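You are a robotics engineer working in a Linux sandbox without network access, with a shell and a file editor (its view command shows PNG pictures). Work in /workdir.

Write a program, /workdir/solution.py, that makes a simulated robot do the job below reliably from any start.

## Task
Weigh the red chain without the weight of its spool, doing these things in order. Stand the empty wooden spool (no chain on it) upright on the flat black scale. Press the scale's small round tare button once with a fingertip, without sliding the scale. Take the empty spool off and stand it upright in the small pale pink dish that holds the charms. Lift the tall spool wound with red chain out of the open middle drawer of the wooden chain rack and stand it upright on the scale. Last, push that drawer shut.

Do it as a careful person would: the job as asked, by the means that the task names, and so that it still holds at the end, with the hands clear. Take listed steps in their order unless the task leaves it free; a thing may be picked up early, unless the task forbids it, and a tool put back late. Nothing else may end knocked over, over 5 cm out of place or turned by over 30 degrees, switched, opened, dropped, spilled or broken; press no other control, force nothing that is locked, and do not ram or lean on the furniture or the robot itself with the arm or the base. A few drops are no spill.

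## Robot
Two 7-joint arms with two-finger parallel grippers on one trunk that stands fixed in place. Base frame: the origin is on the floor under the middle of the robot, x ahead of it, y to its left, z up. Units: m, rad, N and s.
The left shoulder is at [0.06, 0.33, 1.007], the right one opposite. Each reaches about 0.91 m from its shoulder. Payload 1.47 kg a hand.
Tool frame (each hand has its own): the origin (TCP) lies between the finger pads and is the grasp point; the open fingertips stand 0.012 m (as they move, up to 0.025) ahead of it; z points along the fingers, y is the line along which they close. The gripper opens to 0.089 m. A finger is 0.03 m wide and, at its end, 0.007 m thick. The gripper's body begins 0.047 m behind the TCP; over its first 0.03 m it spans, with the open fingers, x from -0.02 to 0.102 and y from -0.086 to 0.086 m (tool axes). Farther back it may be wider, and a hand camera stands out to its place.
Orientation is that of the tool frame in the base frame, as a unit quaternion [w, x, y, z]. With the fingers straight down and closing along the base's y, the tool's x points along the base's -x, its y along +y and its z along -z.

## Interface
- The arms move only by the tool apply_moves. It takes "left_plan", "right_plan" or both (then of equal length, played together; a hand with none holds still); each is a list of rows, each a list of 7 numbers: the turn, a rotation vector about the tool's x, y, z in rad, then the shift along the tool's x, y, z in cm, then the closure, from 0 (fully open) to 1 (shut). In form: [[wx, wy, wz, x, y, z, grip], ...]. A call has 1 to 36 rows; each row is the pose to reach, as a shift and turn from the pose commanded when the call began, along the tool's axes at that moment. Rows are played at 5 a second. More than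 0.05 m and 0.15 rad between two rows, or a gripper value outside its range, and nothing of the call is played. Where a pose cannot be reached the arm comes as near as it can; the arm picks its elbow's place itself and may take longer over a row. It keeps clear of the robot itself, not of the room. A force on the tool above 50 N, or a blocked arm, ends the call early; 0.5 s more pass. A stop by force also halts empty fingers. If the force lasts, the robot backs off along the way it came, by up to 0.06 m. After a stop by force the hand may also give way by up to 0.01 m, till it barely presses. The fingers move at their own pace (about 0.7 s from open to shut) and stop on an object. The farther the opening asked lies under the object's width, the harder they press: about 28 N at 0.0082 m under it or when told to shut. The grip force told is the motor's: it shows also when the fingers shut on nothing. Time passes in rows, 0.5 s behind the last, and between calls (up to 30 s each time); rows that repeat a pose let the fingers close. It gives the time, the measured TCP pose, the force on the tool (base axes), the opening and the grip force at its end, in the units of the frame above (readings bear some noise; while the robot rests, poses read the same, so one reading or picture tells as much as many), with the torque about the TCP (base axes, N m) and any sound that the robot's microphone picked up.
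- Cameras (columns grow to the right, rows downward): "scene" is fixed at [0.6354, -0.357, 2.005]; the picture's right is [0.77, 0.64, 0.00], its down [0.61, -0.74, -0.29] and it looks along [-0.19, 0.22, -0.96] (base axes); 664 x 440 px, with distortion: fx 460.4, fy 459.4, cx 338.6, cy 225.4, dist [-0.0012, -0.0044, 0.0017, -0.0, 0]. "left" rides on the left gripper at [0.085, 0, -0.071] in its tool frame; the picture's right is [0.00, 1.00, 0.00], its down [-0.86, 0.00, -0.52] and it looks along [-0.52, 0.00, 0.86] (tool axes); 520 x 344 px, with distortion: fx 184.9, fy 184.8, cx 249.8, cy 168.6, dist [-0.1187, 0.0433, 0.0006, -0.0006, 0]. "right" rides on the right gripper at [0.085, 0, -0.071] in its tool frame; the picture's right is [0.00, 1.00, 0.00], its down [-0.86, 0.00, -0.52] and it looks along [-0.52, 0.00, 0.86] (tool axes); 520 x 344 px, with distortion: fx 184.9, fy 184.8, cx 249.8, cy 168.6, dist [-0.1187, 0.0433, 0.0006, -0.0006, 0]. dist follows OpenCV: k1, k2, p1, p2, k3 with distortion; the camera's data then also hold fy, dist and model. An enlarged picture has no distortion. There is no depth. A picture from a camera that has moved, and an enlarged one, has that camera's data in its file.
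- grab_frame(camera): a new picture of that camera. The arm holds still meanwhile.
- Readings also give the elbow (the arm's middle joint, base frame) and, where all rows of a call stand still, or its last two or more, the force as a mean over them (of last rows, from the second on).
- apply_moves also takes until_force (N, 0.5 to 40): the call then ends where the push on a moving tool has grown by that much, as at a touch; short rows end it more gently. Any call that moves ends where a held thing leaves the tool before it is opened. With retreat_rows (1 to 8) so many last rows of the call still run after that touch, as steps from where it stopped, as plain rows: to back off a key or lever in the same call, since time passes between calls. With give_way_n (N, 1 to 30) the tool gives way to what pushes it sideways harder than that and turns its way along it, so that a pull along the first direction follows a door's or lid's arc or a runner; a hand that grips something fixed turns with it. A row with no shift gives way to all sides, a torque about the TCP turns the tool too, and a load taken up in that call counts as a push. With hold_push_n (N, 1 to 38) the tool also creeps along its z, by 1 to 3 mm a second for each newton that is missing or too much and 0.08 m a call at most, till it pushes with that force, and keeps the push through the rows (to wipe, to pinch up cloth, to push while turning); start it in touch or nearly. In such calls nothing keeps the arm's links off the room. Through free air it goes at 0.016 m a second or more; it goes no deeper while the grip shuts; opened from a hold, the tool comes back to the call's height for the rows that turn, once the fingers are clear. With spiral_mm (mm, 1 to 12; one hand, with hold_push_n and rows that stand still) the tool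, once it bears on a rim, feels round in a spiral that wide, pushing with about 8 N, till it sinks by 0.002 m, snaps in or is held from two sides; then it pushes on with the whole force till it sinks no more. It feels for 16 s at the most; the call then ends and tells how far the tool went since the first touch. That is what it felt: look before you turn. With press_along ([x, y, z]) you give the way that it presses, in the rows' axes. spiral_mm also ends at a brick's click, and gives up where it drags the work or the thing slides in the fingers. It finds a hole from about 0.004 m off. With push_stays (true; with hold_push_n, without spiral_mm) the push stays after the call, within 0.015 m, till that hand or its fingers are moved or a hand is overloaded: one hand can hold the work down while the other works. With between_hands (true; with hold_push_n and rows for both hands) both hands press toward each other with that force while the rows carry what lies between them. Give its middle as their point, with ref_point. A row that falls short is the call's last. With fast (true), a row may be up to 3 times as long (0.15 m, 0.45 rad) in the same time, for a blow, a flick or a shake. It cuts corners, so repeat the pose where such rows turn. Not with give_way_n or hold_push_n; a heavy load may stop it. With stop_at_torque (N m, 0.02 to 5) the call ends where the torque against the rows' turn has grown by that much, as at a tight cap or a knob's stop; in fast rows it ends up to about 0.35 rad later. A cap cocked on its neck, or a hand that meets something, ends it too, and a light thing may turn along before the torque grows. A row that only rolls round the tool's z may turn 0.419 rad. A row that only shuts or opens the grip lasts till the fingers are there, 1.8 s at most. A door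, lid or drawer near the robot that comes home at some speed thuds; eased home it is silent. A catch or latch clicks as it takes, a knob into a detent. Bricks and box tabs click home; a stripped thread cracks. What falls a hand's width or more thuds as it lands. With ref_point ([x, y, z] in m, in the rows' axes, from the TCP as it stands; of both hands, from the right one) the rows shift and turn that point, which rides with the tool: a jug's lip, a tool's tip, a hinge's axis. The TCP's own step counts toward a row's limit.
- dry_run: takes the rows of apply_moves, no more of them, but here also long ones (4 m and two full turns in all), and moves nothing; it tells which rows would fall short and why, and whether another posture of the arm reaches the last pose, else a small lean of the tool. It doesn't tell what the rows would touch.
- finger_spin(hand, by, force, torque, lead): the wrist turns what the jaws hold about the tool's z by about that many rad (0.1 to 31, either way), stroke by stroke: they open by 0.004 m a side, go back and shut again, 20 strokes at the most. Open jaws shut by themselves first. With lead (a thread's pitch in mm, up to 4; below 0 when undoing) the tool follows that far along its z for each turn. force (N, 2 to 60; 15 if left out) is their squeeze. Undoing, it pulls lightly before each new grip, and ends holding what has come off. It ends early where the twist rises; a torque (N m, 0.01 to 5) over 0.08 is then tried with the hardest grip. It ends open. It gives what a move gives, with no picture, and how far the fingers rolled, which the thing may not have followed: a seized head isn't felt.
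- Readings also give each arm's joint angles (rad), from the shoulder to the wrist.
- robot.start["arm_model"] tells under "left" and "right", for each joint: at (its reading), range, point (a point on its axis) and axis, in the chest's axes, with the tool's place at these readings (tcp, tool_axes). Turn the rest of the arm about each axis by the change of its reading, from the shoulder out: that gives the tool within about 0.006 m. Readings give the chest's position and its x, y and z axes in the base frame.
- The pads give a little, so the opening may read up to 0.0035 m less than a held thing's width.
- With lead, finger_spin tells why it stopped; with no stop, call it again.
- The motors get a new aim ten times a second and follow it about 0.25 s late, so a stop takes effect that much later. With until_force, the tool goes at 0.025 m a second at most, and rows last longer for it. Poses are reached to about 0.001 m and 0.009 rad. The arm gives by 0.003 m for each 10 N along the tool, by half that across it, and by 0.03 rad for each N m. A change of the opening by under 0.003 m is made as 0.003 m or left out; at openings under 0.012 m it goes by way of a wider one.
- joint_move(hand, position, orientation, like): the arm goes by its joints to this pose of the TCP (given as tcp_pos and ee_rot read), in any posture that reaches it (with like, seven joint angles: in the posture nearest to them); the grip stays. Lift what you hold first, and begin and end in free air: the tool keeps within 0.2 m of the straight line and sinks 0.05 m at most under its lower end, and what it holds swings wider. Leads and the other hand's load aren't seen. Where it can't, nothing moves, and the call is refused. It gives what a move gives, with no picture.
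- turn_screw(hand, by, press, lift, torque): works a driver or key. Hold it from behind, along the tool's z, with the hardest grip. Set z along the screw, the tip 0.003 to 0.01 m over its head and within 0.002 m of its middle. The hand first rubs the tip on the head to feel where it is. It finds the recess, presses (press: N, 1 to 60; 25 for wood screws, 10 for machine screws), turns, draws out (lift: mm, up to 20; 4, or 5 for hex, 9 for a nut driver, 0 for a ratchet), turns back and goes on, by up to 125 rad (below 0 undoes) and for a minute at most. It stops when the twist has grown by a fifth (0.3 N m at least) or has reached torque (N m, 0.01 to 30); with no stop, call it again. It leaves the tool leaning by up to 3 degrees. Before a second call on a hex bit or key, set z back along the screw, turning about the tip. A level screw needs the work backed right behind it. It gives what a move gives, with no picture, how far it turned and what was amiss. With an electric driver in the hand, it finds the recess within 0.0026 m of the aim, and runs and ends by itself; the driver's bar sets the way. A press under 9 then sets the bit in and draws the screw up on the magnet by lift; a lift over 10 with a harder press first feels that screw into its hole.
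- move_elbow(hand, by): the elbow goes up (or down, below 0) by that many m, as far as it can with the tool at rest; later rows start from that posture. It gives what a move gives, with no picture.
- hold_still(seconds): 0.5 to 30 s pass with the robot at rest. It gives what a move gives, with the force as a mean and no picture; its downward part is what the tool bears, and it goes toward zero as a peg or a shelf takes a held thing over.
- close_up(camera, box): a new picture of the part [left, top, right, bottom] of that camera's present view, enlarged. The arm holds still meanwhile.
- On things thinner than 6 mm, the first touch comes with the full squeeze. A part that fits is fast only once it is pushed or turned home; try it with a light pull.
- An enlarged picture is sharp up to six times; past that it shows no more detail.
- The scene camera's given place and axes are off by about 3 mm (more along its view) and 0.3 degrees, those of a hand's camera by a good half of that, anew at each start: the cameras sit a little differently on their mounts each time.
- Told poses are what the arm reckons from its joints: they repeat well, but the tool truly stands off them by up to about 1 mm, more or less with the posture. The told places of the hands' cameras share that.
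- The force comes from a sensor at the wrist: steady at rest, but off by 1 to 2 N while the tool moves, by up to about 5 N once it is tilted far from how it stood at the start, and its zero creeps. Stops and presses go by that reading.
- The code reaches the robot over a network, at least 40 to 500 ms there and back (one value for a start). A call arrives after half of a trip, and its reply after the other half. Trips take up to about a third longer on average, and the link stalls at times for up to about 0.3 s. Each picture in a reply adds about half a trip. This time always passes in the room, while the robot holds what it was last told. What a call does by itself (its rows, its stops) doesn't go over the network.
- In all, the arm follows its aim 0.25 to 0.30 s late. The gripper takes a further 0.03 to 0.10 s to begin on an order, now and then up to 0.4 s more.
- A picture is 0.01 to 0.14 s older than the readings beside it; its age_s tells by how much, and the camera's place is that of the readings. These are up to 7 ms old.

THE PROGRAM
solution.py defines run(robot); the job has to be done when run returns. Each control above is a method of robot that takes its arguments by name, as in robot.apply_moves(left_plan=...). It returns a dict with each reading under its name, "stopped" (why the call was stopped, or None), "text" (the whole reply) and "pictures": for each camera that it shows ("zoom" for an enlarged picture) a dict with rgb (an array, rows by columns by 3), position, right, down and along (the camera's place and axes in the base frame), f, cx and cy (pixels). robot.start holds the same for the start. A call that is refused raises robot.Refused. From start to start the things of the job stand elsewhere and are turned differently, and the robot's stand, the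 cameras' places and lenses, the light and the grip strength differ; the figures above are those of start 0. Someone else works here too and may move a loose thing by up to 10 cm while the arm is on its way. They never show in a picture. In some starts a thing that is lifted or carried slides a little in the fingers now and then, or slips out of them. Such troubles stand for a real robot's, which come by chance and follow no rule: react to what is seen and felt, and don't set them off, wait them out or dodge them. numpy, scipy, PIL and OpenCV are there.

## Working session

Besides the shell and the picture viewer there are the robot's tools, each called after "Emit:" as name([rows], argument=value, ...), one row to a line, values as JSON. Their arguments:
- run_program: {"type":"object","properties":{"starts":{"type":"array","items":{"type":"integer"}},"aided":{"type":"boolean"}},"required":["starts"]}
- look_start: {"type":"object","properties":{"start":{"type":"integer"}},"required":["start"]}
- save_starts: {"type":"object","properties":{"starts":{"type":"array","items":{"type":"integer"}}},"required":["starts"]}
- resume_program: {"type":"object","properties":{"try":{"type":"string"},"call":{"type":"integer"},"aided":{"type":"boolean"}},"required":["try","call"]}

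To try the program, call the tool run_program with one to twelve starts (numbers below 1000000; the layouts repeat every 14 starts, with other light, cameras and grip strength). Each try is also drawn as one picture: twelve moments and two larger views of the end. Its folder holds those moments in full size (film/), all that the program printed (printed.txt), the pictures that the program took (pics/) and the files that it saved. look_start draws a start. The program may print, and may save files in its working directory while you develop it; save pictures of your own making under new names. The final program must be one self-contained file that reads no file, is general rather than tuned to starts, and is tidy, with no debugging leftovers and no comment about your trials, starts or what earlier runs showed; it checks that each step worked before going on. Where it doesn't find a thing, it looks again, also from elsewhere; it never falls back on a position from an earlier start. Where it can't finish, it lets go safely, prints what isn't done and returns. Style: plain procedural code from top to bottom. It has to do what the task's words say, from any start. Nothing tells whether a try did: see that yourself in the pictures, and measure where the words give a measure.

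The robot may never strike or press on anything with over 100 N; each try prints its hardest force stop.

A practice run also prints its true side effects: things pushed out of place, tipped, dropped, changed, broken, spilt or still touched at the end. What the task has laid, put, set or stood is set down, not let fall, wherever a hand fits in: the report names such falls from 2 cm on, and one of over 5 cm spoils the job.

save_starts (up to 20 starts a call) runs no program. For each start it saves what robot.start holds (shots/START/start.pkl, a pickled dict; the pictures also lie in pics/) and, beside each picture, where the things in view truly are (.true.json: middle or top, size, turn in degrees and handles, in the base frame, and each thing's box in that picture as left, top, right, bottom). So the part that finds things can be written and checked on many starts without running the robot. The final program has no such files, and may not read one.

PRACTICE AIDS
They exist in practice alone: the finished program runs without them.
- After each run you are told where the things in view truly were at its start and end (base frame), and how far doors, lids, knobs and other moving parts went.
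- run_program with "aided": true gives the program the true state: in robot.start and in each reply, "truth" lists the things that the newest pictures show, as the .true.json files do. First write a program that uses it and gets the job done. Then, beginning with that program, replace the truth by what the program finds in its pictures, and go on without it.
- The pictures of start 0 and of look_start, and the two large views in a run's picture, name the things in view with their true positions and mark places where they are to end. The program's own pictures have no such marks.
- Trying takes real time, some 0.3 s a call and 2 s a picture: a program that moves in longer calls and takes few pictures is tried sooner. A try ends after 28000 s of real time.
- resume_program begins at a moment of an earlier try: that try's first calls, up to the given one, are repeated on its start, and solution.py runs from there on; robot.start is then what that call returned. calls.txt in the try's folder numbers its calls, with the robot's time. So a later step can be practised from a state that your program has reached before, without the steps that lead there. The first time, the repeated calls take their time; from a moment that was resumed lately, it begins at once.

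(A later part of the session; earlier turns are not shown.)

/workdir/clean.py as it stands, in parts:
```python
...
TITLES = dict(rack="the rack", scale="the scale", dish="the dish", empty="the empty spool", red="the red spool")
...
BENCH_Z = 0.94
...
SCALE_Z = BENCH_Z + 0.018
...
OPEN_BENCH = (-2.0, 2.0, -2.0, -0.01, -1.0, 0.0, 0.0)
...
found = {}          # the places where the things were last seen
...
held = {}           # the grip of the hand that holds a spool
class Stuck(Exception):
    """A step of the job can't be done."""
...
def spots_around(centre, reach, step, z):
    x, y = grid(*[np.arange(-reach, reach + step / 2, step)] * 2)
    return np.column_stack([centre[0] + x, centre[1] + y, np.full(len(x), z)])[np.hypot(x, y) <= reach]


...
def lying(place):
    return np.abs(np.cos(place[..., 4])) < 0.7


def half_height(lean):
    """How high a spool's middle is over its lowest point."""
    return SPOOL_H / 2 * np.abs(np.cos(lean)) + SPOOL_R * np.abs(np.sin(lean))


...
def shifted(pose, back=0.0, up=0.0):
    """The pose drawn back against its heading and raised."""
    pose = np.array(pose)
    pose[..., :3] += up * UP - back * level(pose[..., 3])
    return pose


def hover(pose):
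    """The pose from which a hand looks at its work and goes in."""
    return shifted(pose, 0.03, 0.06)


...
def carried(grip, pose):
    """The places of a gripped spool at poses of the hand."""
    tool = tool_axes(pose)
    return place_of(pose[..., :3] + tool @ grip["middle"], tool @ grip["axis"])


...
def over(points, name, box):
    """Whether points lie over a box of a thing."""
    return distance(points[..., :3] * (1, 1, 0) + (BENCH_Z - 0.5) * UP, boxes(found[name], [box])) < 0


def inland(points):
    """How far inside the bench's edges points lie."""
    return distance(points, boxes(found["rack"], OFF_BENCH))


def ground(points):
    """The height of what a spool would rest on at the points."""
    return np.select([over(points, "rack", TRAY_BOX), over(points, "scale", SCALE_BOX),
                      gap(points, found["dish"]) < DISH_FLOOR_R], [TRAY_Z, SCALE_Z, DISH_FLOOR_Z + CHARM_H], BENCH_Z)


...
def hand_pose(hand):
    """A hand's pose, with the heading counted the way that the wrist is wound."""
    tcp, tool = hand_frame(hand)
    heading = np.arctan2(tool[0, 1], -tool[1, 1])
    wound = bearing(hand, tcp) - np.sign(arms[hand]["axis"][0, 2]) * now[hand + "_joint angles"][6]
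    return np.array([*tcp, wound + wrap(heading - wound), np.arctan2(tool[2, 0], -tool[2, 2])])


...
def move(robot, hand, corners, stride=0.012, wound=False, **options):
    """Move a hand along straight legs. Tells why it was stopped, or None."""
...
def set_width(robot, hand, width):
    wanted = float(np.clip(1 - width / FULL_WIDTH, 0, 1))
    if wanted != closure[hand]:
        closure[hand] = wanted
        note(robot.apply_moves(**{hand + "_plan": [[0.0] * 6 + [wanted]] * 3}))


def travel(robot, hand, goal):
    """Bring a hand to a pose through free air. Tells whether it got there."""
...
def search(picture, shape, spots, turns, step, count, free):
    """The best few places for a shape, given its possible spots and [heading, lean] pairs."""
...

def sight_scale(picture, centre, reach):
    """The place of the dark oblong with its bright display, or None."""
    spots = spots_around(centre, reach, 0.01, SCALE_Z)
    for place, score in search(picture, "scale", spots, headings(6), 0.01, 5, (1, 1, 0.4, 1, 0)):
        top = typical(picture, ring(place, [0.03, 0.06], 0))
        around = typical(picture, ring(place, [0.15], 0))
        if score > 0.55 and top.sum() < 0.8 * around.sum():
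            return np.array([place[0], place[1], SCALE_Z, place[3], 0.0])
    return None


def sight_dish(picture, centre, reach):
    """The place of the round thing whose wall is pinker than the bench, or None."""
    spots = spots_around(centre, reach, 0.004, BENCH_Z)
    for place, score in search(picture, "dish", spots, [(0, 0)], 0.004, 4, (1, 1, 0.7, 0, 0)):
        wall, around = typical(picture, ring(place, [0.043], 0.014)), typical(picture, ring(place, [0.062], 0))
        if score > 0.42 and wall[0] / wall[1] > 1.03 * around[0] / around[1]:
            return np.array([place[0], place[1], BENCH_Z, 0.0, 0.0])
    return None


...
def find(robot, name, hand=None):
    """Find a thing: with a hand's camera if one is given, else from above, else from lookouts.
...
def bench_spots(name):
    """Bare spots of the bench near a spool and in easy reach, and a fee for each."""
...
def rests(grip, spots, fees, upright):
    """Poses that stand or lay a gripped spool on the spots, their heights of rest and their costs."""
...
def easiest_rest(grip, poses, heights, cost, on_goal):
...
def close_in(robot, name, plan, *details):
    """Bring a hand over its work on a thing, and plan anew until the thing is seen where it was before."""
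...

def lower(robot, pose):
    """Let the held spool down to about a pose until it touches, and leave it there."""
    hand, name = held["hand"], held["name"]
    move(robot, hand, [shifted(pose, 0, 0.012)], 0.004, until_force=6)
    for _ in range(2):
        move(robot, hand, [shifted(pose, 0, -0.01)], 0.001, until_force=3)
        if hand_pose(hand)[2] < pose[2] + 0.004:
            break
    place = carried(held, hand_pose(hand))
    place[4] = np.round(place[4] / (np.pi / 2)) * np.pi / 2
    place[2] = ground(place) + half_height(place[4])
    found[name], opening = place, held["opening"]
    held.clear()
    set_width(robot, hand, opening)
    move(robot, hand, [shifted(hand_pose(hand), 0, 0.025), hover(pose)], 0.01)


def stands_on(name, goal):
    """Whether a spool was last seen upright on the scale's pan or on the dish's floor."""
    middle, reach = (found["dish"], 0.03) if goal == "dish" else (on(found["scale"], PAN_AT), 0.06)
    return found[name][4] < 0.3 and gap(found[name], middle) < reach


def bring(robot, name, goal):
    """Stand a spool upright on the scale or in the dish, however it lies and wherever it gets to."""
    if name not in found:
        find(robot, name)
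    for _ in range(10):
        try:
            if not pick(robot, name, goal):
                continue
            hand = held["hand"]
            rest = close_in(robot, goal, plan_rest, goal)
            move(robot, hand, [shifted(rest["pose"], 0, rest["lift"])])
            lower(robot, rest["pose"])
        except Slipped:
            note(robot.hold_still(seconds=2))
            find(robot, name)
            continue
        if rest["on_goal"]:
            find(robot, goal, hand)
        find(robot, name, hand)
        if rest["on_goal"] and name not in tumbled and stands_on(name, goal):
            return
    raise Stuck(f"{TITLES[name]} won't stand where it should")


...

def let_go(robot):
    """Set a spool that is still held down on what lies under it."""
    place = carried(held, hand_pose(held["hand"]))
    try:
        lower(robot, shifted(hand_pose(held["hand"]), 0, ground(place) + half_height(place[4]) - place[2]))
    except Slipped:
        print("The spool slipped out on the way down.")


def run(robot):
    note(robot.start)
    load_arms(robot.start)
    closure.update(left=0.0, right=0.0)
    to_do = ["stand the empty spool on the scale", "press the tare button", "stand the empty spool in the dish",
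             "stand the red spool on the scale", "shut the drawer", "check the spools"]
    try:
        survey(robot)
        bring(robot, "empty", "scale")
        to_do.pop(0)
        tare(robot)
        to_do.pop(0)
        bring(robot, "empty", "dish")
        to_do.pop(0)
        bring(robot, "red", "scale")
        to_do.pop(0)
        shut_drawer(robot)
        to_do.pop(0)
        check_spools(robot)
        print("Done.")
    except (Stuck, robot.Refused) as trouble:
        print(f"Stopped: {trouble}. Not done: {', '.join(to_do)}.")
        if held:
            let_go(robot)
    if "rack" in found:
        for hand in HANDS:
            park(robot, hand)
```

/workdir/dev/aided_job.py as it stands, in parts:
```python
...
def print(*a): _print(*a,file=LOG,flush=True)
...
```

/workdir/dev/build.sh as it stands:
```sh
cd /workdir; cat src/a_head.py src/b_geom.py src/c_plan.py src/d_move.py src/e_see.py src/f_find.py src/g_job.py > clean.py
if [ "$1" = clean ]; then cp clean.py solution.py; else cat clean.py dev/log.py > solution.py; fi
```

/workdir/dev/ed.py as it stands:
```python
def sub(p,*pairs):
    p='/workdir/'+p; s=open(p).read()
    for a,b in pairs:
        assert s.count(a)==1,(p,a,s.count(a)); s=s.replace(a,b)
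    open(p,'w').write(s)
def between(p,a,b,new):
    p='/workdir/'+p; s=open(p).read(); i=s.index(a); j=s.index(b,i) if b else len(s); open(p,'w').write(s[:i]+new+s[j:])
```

View /workdir/runs/022_start200/film.png

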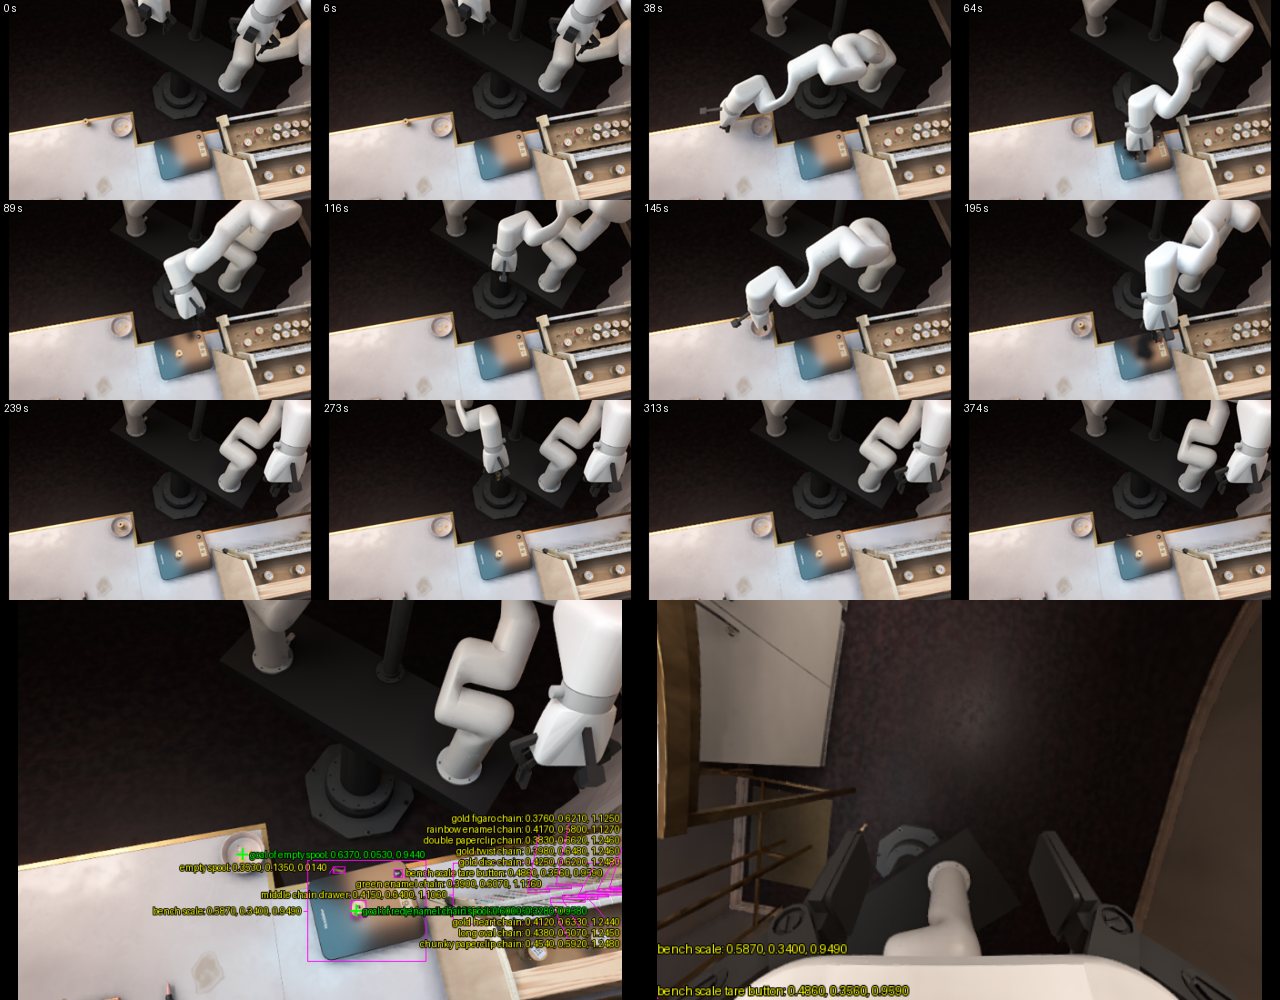

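```bash
cd /workdir && grep 'fit.*dish' runs/022_start200/log.txt; echo; grep -B12 -A8 'pick .*False' runs/022_start204/log.txt | cut -c1-190; echo; grep -B3 -A4 'SEE.*False' runs/022_start204/log.txt runs/022_start203/log.txt | cut -c18-200
```

```text
  4    0.0       fit scene 3 dish 0.67 0.64 0.47
 52  115.1       fit left 20 dish 0.27 0.26 0.26
 53  115.1       fit scene 21 dish 0.69 0.67 0.49
 54  115.1       fit scene 22 dish 0.70 0.67 0.49
 56  123.1       fit left 23 dish 0.37 0.33 0.31
 58  129.9       fit left 24 dish 0.30 0.30 0.28
 60  137.0       fit left 25 dish 0.62 0.60 0.39
 62  142.3       fit left 26 dish 0.78 0.78 0.77
 68  156.0       fit left 27 dish 0.72 0.72 0.71
102  238.7       fit scene 40 dish 0.66 0.59 0.46
117  272.4       fit right 47 dish 0.29 0.26 0.26
118  272.4       fit scene 48 dish 0.67 0.64 0.48
119  272.4       fit scene 49 dish 0.68 0.64 0.50
125  289.4       fit right 50 dish 0.29 0.27 0.24
126  289.4       fit scene 51 dish 0.69 0.64 0.47
128  296.9       fit scene 52 dish 0.68 0.63 0.50
131  305.1       fit right 53 dish 0.31 0.29 0.26
135  317.9       fit left 54 dish 0.38 0.34 0.33
137  322.4       fit left 55 dish 0.68 0.42 0.42

  9   12.8    move r 16 [ 0.298 -0.379  1.23   1.278  0.181] miss 0.6 F [ 0.1 -0.3  0. ] w 0.089   
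 10   16.6    move r 15 [ 0.314 -0.423  1.248 -0.35   0.432] miss 1.5 F [-0.2 -0.8 -0.8] w 0.089   
 11   18.4 plan_route ['left'] True 0.7s
 12   22.9    move l 15 [ 0.332  0.213  1.189 -1.53   0.237] miss 1.7 F [-0.1  0.2  0. ] w 0.048   
 13   26.8    move l 15 [ 0.726  0.07   1.043 -0.375  0.525] miss 2.2 F [0.1 0.5 0.2] w 0.048   
 15   26.8       fit left 9 face 0.95 0.16
 15   26.8       fit left 9 profile 0.24 0.20
 16   26.8 SEE left empty True pics 8-10 [0.754 0.06  0.961 0.    0.   ] shift 0  
 16   26.8 plan_grip ['empty', 'scale'] ('left', array([ 0.755,  0.059,  0.982, -0.372,  0.524]), 0.048, np.float64(1.33)) 0.7s
 17   32.3    move l 7 [ 0.755  0.059  1.005 -0.375  0.525] miss 1.5 F [-0.1  0.2  0. ] w 0.048   
 18   35.0    move l 9 [ 0.755  0.059  0.982 -0.366  0.524] miss 1.2 F [-0.2  0.2  0. ] w 0.048   
 21   41.0    move l 8 [ 0.727  0.071  1.041 -0.375  0.523] miss 1.8 F [-0.2  0.1  0.1] w 0.0477   
 21   41.0 pick ['empty', 'scale'] False 48.8s
 21   41.0 plan_grip ['empty', 'scale'] ('left', array([ 0.755,  0.059,  0.982, -0.372,  0.524]), 0.048, np.float64(1.33)) 0.7s
 23   41.0       fit left 12 face 0.23 0.18
 23   41.0       fit left 12 profile 0.38 0.36
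 23   41.0 SEE left empty False pics 11-12 [0.754 0.06  0.961 0.    0.   ] shift 0  
 25   41.0       fit scene 14 face 0.60 0.40
 25   41.0       fit scene 14 profile 0.29 0.28
 26   41.0       fit scene 15 face 0.25 0.23
 26   41.0       fit scene 15 profile 0.32 0.24

/log.txt- 21   41.0 plan_grip ['empty', 'scale'] ('left', array([ 0.755,  0.059,  0.982, -0.372,  0.524]), 0.048, np.float64(1.33)) 0.7s
/log.txt- 23   41.0       fit left 12 face 0.23 0.18
/log.txt- 23   41.0       fit left 12 profile 0.38 0.36
/log.txt: 23   41.0 SEE left empty False pics 11-12 [0.754 0.06  0.961 0.    0.   ] shift 0  
/log.txt- 25   41.0       fit scene 14 face 0.60 0.40
/log.txt- 25   41.0       fit scene 14 profile 0.29 0.28
/log.txt- 26   41.0       fit scene 15 face 0.25 0.23
/log.txt- 26   41.0       fit scene 15 profile 0.32 0.24

/log.txt- 29   41.0       fit scene 18 profile 0.30 0.26
/log.txt- 30   41.0       fit scene 19 face 0.13 0.12
/log.txt- 30   41.0       fit scene 19 profile 0.35 0.30
/log.txt: 30   41.0 SEE scene empty False pics 13-19 [0.754 0.06  0.961 0.    0.   ] shift 0  
/log.txt- 30   41.0 plan_route ['left'] True 0.7s
/log.txt- 31   51.7    move l 20 [0.28  0.484 1.248 0.614 0.439] miss 3.1 F [0.2 0.2 0.3] w 0.0477   
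/log.txt- 33   51.7       fit scene 21 face 0.60 0.41
/log.txt- 33   51.7       fit scene 21 profile 0.28 0.28

/log.txt-102  191.1       fit scene 41 face 0.78 0.46
/log.txt-102  191.1       fit scene 41 profile 0.23 0.21
/log.txt-103  191.1       fit scene 42 face 0.26 0.24
/log.txt:103  191.1 SEE scene red False pics 40-42 [0.758 0.086 0.979 0.    0.   ] shift 0  
/log.txt-105  191.1       fit scene 44 face 0.78 0.47
/log.txt-105  191.1       fit scene 44 profile 0.26 0.24
/log.txt-106  191.1       fit scene 45 face 0.26 0.24
/log.txt:106  191.1 SEE scene red False pics 43-45 [0.758 0.086 0.979 0.    0.   ] shift 0  
/log.txt-106  191.1 plan_route ['right'] True 0.5s
/log.txt-107  200.9    move r 22 [0.681 0.041 1.108 0.538 0.522] miss 1.2 F [-0.3 -0.3  0. ] w 0.0887   
/log.txt-109  200.9       fit right 47 face 0.82 0.31
/log.txt-109  200.9       fit right 47 profile 0.22 0.21
```

```bash
cd /workdir && cat dev/vt.py; cat dev/show.py; cat dev/fake.py | head -80; ls shots | wc -l; ls shots/0; du -sh runs; df -h /workdir | tail -1
```

```text
import pickle,json,time,glob,sys,os
for f in('a_head','b_geom','c_plan','d_move','e_see','f_find','g_job'): exec(open(f'/workdir/src/{f}.py').read())
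np.set_printoptions(precision=3,suppress=True,linewidth=200)
def things(s):
    T={}
    for c in ['scene','left','right']:
        for t in json.load(open(f'/workdir/shots/{s%14}/pics/000_{c}.true.json'))['things']: T.setdefault(t['name'],t)
    return T
def true_places(s,T=None):
    T0=things(s); T={**T0,**(T or {})}; t=T0['red enamel chain spool']; a=(t['yaw']+90)*DEG
    P=dict(rack=np.array([*(np.array(t['centre'])-0.151*level(a+np.pi/2))[:2],0.94,a,0]))
    t=T['bench scale']; P['scale']=np.array([*t['centre'][:2],SCALE_Z,t['yaw']*DEG,0])
    t=T['charm dish']; P['dish']=np.array([*(t.get('top') or t['centre'])[:2],0.94,0,0])
    for k,n in(('empty','empty spool'),('red','red enamel chain spool')):
        t=T[n]; P[k]=np.array([*t['centre'][:2],t['foot_top_z'][0]+SPOOL_H/2,0,0])
    return P
def start_pic(s,cam='scene'):
    st=pickle.load(open(f'/workdir/shots/{s}/start.pkl','rb')); note(st)
    return prepared(st['pictures'][cam],cam,0.8)
def run_pic(f):
    p=pickle.load(open(f,'rb')); now.update(p['state'])
    cam='scene' if p['position'][2]>1.7 else min(HANDS,key=lambda h:np.linalg.norm(np.array(now[h+'_tcp_pos'])-p['position']))
    held.clear()
    if 'held' in p['state']: held.update(p['state']['held'])
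    elif cam!='scene' and 0.02<now[cam+'_width']<0.03:
        ax=UP@hand_frame(cam)[1]; held.update(hand=cam,axis=ax,middle=FLANGE_AT-ax*SPOOL_H/2)
    s=int(f.split('start')[1].split('/')[0])
    return prepared(p,cam,0.8 if 'dist' in p else 1.5),true_places(s,{t['name']:t for t in p['state'].get('truth',[])})
def draw(p,items,k=1):
    im=cv2.resize((p['rgb'][:,:,::-1]*(0.6+0.4*p['edges'][0][...,2:])).astype(np.uint8),None,fx=k,fy=k,interpolation=cv2.INTER_CUBIC)
    for shape,place in items:
        uv=project(p,spread_out(p,shape,np.array(place),OUTLINES[shape].reshape(-1,3))).reshape(-1,2,2)
        for a,b in uv:
            if np.abs([a,b]).max()<3000: cv2.line(im,tuple(((a+.5)*k*16-8).astype(int).tolist()),tuple(((b+.5)*k*16-8).astype(int).tolist()),(0,255,0),1,cv2.LINE_AA,4)
    return im
def err(a,b): d=a-b; return np.round([d[0]*1000,d[1]*1000,d[2]*1000,wrap(d[3])/DEG],1)
sys.path.insert(0,'/workdir/dev'); from mont import mont
# show.py RUN n n n ... : montage of logged pictures
import sys,glob,pickle,cv2,numpy as np
sys.path.insert(0,'/workdir/dev'); from mont import mont
run=sys.argv[1]; ims=[]
for n in sys.argv[2:]:
    f=glob.glob(f'/workdir/runs/{run}/x_{int(n):03d}_*')[0]; p=pickle.load(open(f,'rb')); im=np.ascontiguousarray(p['rgb'][:,:,::-1]).astype(np.uint8)
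    im=cv2.resize(im,(600,400)); cv2.putText(im,f.split('/')[-1][2:-4],(5,20),0,0.6,(0,255,255),2); ims.append(im)
while len(ims)%2: ims.append(ims[0]*0)
cv2.imwrite('/workdir/tmp/a.png',np.vstack([np.hstack(ims[i:i+2]) for i in range(0,len(ims),2)]))
# kinematic stand-in for the robot, to test the planning offline:  fake.py [-s SEED] START...
import pickle,json,sys,numpy as np,time,io
from scipy.spatial.transform import Rotation
V={}; exec(open('/workdir/dev/vt.py').read(),V)
def test(s,seed=None,verbose=False):
    g={}; exec(open('/workdir/clean.py').read(),g)
    st=pickle.load(open(f'/workdir/shots/{s}/start.pkl','rb')); P=V['true_places'](s); P['rack'][3]=g['wrap'](P['rack'][3])
    rng=np.random.default_rng(seed); slip=[seed%3 if seed is not None else -1]; carries=[0]; ev=[]; rows=[0]; edge=[1]
    class R:
        start=st
        class Refused(Exception): pass
        def hold_still(self,**k): return {}
        def apply_moves(self,**k):
            h='left' if 'left_plan' in k else 'right'; tcp,tool=g['hand_frame'](h); q=np.array([g['now'][h+'_joint angles']]); held=g['held']; stop=None
            plan=k[h+'_plan']; assert len(plan)<=36; last=np.zeros(6); w=0.0887*(1-plan[0][6])
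            if k.get('until_force')==3: plan=plan[:max(1,len(plan)-11)]; stop='force'
            if k.get('until_force')==10: plan=plan[:max(1,len(plan)-9)]; stop='force'
            gone=held and carries[0]==slip[0] and len(plan)>10 and not k.get('until_force') and P[held['name']][2]<1.05 or (held and carries[0]==slip[0] and g['hand_pose'](h)[2]>1.1 and not g['over'](g['hand_pose'](h),'rack',g['TRAY_BOX']) and len(plan)>10)
            if gone: plan=plan[:rng.integers(1,len(plan))]
            for r in plan:
                assert np.linalg.norm(np.array(r[3:6])-last[3:])<5.01 and np.linalg.norm(np.array(r[:3])-last[:3])<0.151,(r,last); last=np.array(r[:6]); rows[0]+=1
                p=tcp+tool@np.array(r[3:6])/100; M=tool@Rotation.from_rotvec(r[:3]).as_matrix()
                pose=np.array([*p,np.arctan2(M[0,1],-M[1,1]),np.arctan2(M[2,0],-M[2,2])]); q,m=g['follow'](h,q,pose[None],5)
                if held: edge[0]=min(edge[0],g['inland'](p))
                if m[0]>0.004: ev.append('SHORT'); verbose and print('SHORT',h,pose,q)
            p,M=[a[0] for a in g['forward'](h,q)[:2]]; x,y,z,ww=Rotation.from_matrix(M).as_quat()
            near=[n for n in g['SPOOLS'] if np.linalg.norm(P[n][:3]-p)<0.045]
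            if w<0.01 and (held or near): w=0.026
            if gone:
                slip[0]=-1; w=0.; n=held['name']; c=g['carried'](held,pose)
                for _ in range(100):
                    pl=np.array([*(c[:2]+rng.normal(0,0.03,2)),0,rng.uniform(-3.14,3.14),np.pi if seed>=300 else np.pi/2]); pl[2]=g['ground'](pl)+g['half_height'](pl[4])
                    ends=pl[:3]+np.outer([-0.02,0,0.02],g['axis_of'](pl)); ends[:,2]=g['ground'](pl)+0.0135
                    if g['inland'](pl)>0.005 and g['distance'](ends,g['standing_about'](n)).min()>0.013: break
                P[n]=pl; ev.append('slip %s lean %.0f z %.3f'%(n,np.degrees(pl[4]),pl[2]))
            return {h+'_tcp_pos':list(p),h+'_ee_rot':[ww,x,y,z],h+'_joint angles':list(np.round(q[0],3)),h+'_width':w,'stopped':stop,'text':'click'}
    def see(robot,camera,name,centre,reach):
        g['found'][name]=P[name].copy()
        if camera!='scene': g['unsure'].discard(name); g['tumbled'].pop(name,0)
        elif name in g['unsure']: g['found'][name][4]=0 if not g['lying'](P[name]) else np.pi/2; g['found'][name][3]+=np.pi*rng.integers(2)
        return True
    lower=g['lower']
    def lower2(robot,pose):
        n=g['held']['name']; h=g['held']['hand']; op=g['held']['opening']; lower(robot,pose); P[n]=g['found'][n].copy(); carries[0]+=1
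        ev.append('%s:%s%d>%s%s'%(h[0],n[0],op*1000,'UL!'[int(round(P[n][4]/1.57))],{0.94:'b',0.958:'s'}.get(round(float(g['ground'](P[n])),3),'d')))
    bench=V['start_pic'](s)
    g.update(see=see,lower=lower2,snap=lambda *a:bench,sight_rack=lambda p:P['rack'],refit_rack=lambda *a:None,shows_zero=lambda *a:False,drawer_out=lambda *a:None,print=lambda *a:ev.append(' '.join(a)[:70]))
    if verbose:
        def traced(name):
            f=g[name]
            def w(*a):
                t=time.time(); r=f(*a); print(name,[x for x in a if isinstance(x,(str,np.ndarray))],r if name=='plan_route' else {k:v for k,v in r.items() if k in('hand','pose','hover','cost')},round(time.time()-t,1)); return r
            g[name]=w
        for n in('plan_route','plan_grip','plan_rest','plan_press'): traced(n)
    t=time.time()
    try: g['run'](R())
    except AssertionError as e: ev.append('ASSERT')
    print(s,seed,' '.join(ev),'| rows',rows[0],'edge %.3f'%edge[0],'cpu %.0f'%(time.time()-t),flush=True)
if __name__=='__main__':
    a=sys.argv[1:]; v='-v' in a
    for x in a:
        if x!='-v': test(*map(int,x.split(':')),verbose=v)
74
pics
start.pkl
4.1G	runs
/dev/vda        252G  5.9G   76G   8% /
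```

```bash
cd /workdir && cp -r src old/src_before_022 && cat > tmp/e1.py <<'EOF'
from ed import sub, between
sub('src/f_find.py',
('''def sight_scale(picture, centre, reach):
    """The place of the dark oblong with its bright display, or None."""
    spots = spots_around(centre, reach, 0.01, SCALE_Z)
''','''def on_bench(spots):
    """Those of the spots that lie well on the open bench."""
    return spots[(inland(spots) > 0.02) & over(spots, "rack", OPEN_BENCH)]


def sight_scale(picture, centre, reach):
    """The place of the dark oblong with its bright display, or None."""
    spots = on_bench(spots_around(centre, reach, 0.01, SCALE_Z))
'''),
('''    spots = spots_around(centre, reach, 0.004, BENCH_Z)
    for place, score in search(picture, "dish"''','''    spots = on_bench(spots_around(centre, reach, 0.004, BENCH_Z))
    for place, score in search(picture, "dish"'''))
between('src/g_job.py','def lower(robot, pose):','def stands_on','''def lower(robot, pose):
    """Let the held spool down to about a pose, and leave it there if it is felt to rest. Tells whether it was."""
    hand, name = held["hand"], held["name"]
    move(robot, hand, [shifted(pose, 0, 0.012)], 0.004, until_force=6)
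    for _ in range(2):
        touched = move(robot, hand, [shifted(pose, 0, -0.01)], 0.001, until_force=3)
        if hand_pose(hand)[2] < pose[2] + 0.004:
            break
    if touched:
        place = carried(held, hand_pose(hand))
        place[4] = np.round(place[4] / (np.pi / 2)) * np.pi / 2
        place[2] = ground(place) + half_height(place[4])
        found[name], opening = place, held["opening"]
        held.clear()
        set_width(robot, hand, opening)
    move(robot, hand, [shifted(hand_pose(hand), 0, 0.025), hover(pose)], 0.01)
    return bool(touched)


def put(robot, goal):
    """Set the held spool down on the goal, or at a halt on the way. Tells whether it was the goal."""
    for _ in range(3):
        rest = close_in(robot, goal, plan_rest, goal)
        move(robot, rest["hand"], [shifted(rest["pose"], 0, rest["lift"])])
        if lower(robot, rest["pose"]):
            return rest["on_goal"]
    raise Stuck(f"{TITLES[goal]} isn't felt where it is seen")


''')
sub('src/g_job.py',
('''            rest = close_in(robot, goal, plan_rest, goal)
            move(robot, hand, [shifted(rest["pose"], 0, rest["lift"])])
            lower(robot, rest["pose"])
        except Slipped:''','''            on_goal = put(robot, goal)
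        except Slipped:'''),
('''        if rest["on_goal"]:
            find(robot, goal, hand)''','''        if on_goal:
            find(robot, goal, hand)'''),
('''        if rest["on_goal"] and name not in tumbled''','''        if on_goal and name not in tumbled'''))
between('src/g_job.py','def let_go(robot):','def run(robot)','''def let_go(robot):
    """Set a spool that is still held down on a bare spot of the bench, or else on what lies under it."""
    hand, name = held["hand"], held["name"]
    place = found[name] = carried(held, hand_pose(hand))
    pose = shifted(hand_pose(hand), 0, ground(place) + half_height(place[4]) - place[2])
    rest = easiest_rest(held, *rests(held, *bench_spots(name), not lying(place)), False)
    try:
        if rest and travel(robot, hand, rest["hover"]):
            pose = rest["pose"]
        if not lower(robot, pose):
            print(f"There is no safe place for {TITLES[name]}; it is still held.")
    except Slipped:
        print(f"On the way down, {TITLES[name]} slipped out.")


''')
EOF
cat dev/ed.py; PYTHONPATH=dev python3 tmp/e1.py && sh dev/build.sh && grep -n -A22 '^def lower' clean.py | head -50; grep -n -B3 -A3 'def stands_on\|def run(' clean.py
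```

```text
def sub(p,*pairs):
    p='/workdir/'+p; s=open(p).read()
    for a,b in pairs:
        assert s.count(a)==1,(p,a,s.count(a)); s=s.replace(a,b)
    open(p,'w').write(s)
def between(p,a,b,new):
    p='/workdir/'+p; s=open(p).read(); i=s.index(a); j=s.index(b,i) if b else len(s); open(p,'w').write(s[:i]+new+s[j:])
1248:def lower(robot, pose):
1249-    """Let the held spool down to about a pose, and leave it there if it is felt to rest. Tells whether it was."""
1250-    hand, name = held["hand"], held["name"]
1251-    move(robot, hand, [shifted(pose, 0, 0.012)], 0.004, until_force=6)
1252-    for _ in range(2):
1253-        touched = move(robot, hand, [shifted(pose, 0, -0.01)], 0.001, until_force=3)
1254-        if hand_pose(hand)[2] < pose[2] + 0.004:
1255-            break
1256-    if touched:
1257-        place = carried(held, hand_pose(hand))
1258-        place[4] = np.round(place[4] / (np.pi / 2)) * np.pi / 2
1259-        place[2] = ground(place) + half_height(place[4])
1260-        found[name], opening = place, held["opening"]
1261-        held.clear()
1262-        set_width(robot, hand, opening)
1263-    move(robot, hand, [shifted(hand_pose(hand), 0, 0.025), hover(pose)], 0.01)
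1264-    return bool(touched)
1265-
1266-
1267-def put(robot, goal):
1268-    """Set the held spool down on the goal, or at a halt on the way. Tells whether it was the goal."""
1269-    for _ in range(3):
1270-        rest = close_in(robot, goal, plan_rest, goal)
1274-    raise Stuck(f"{TITLES[goal]} isn't felt where it is seen")
1275-
1276-
1277:def stands_on(name, goal):
1278-    """Whether a spool was last seen upright on the scale's pan or on the dish's floor."""
1279-    middle, reach = (found["dish"], 0.03) if goal == "dish" else (on(found["scale"], PAN_AT), 0.06)
1280-    return found[name][4] < 0.3 and gap(found[name], middle) < reach
--
1367-        print(f"On the way down, {TITLES[name]} slipped out.")
1368-
1369-
1370:def run(robot):
1371-    note(robot.start)
1372-    load_arms(robot.start)
1373-    closure.update(left=0.0, right=0.0)
```

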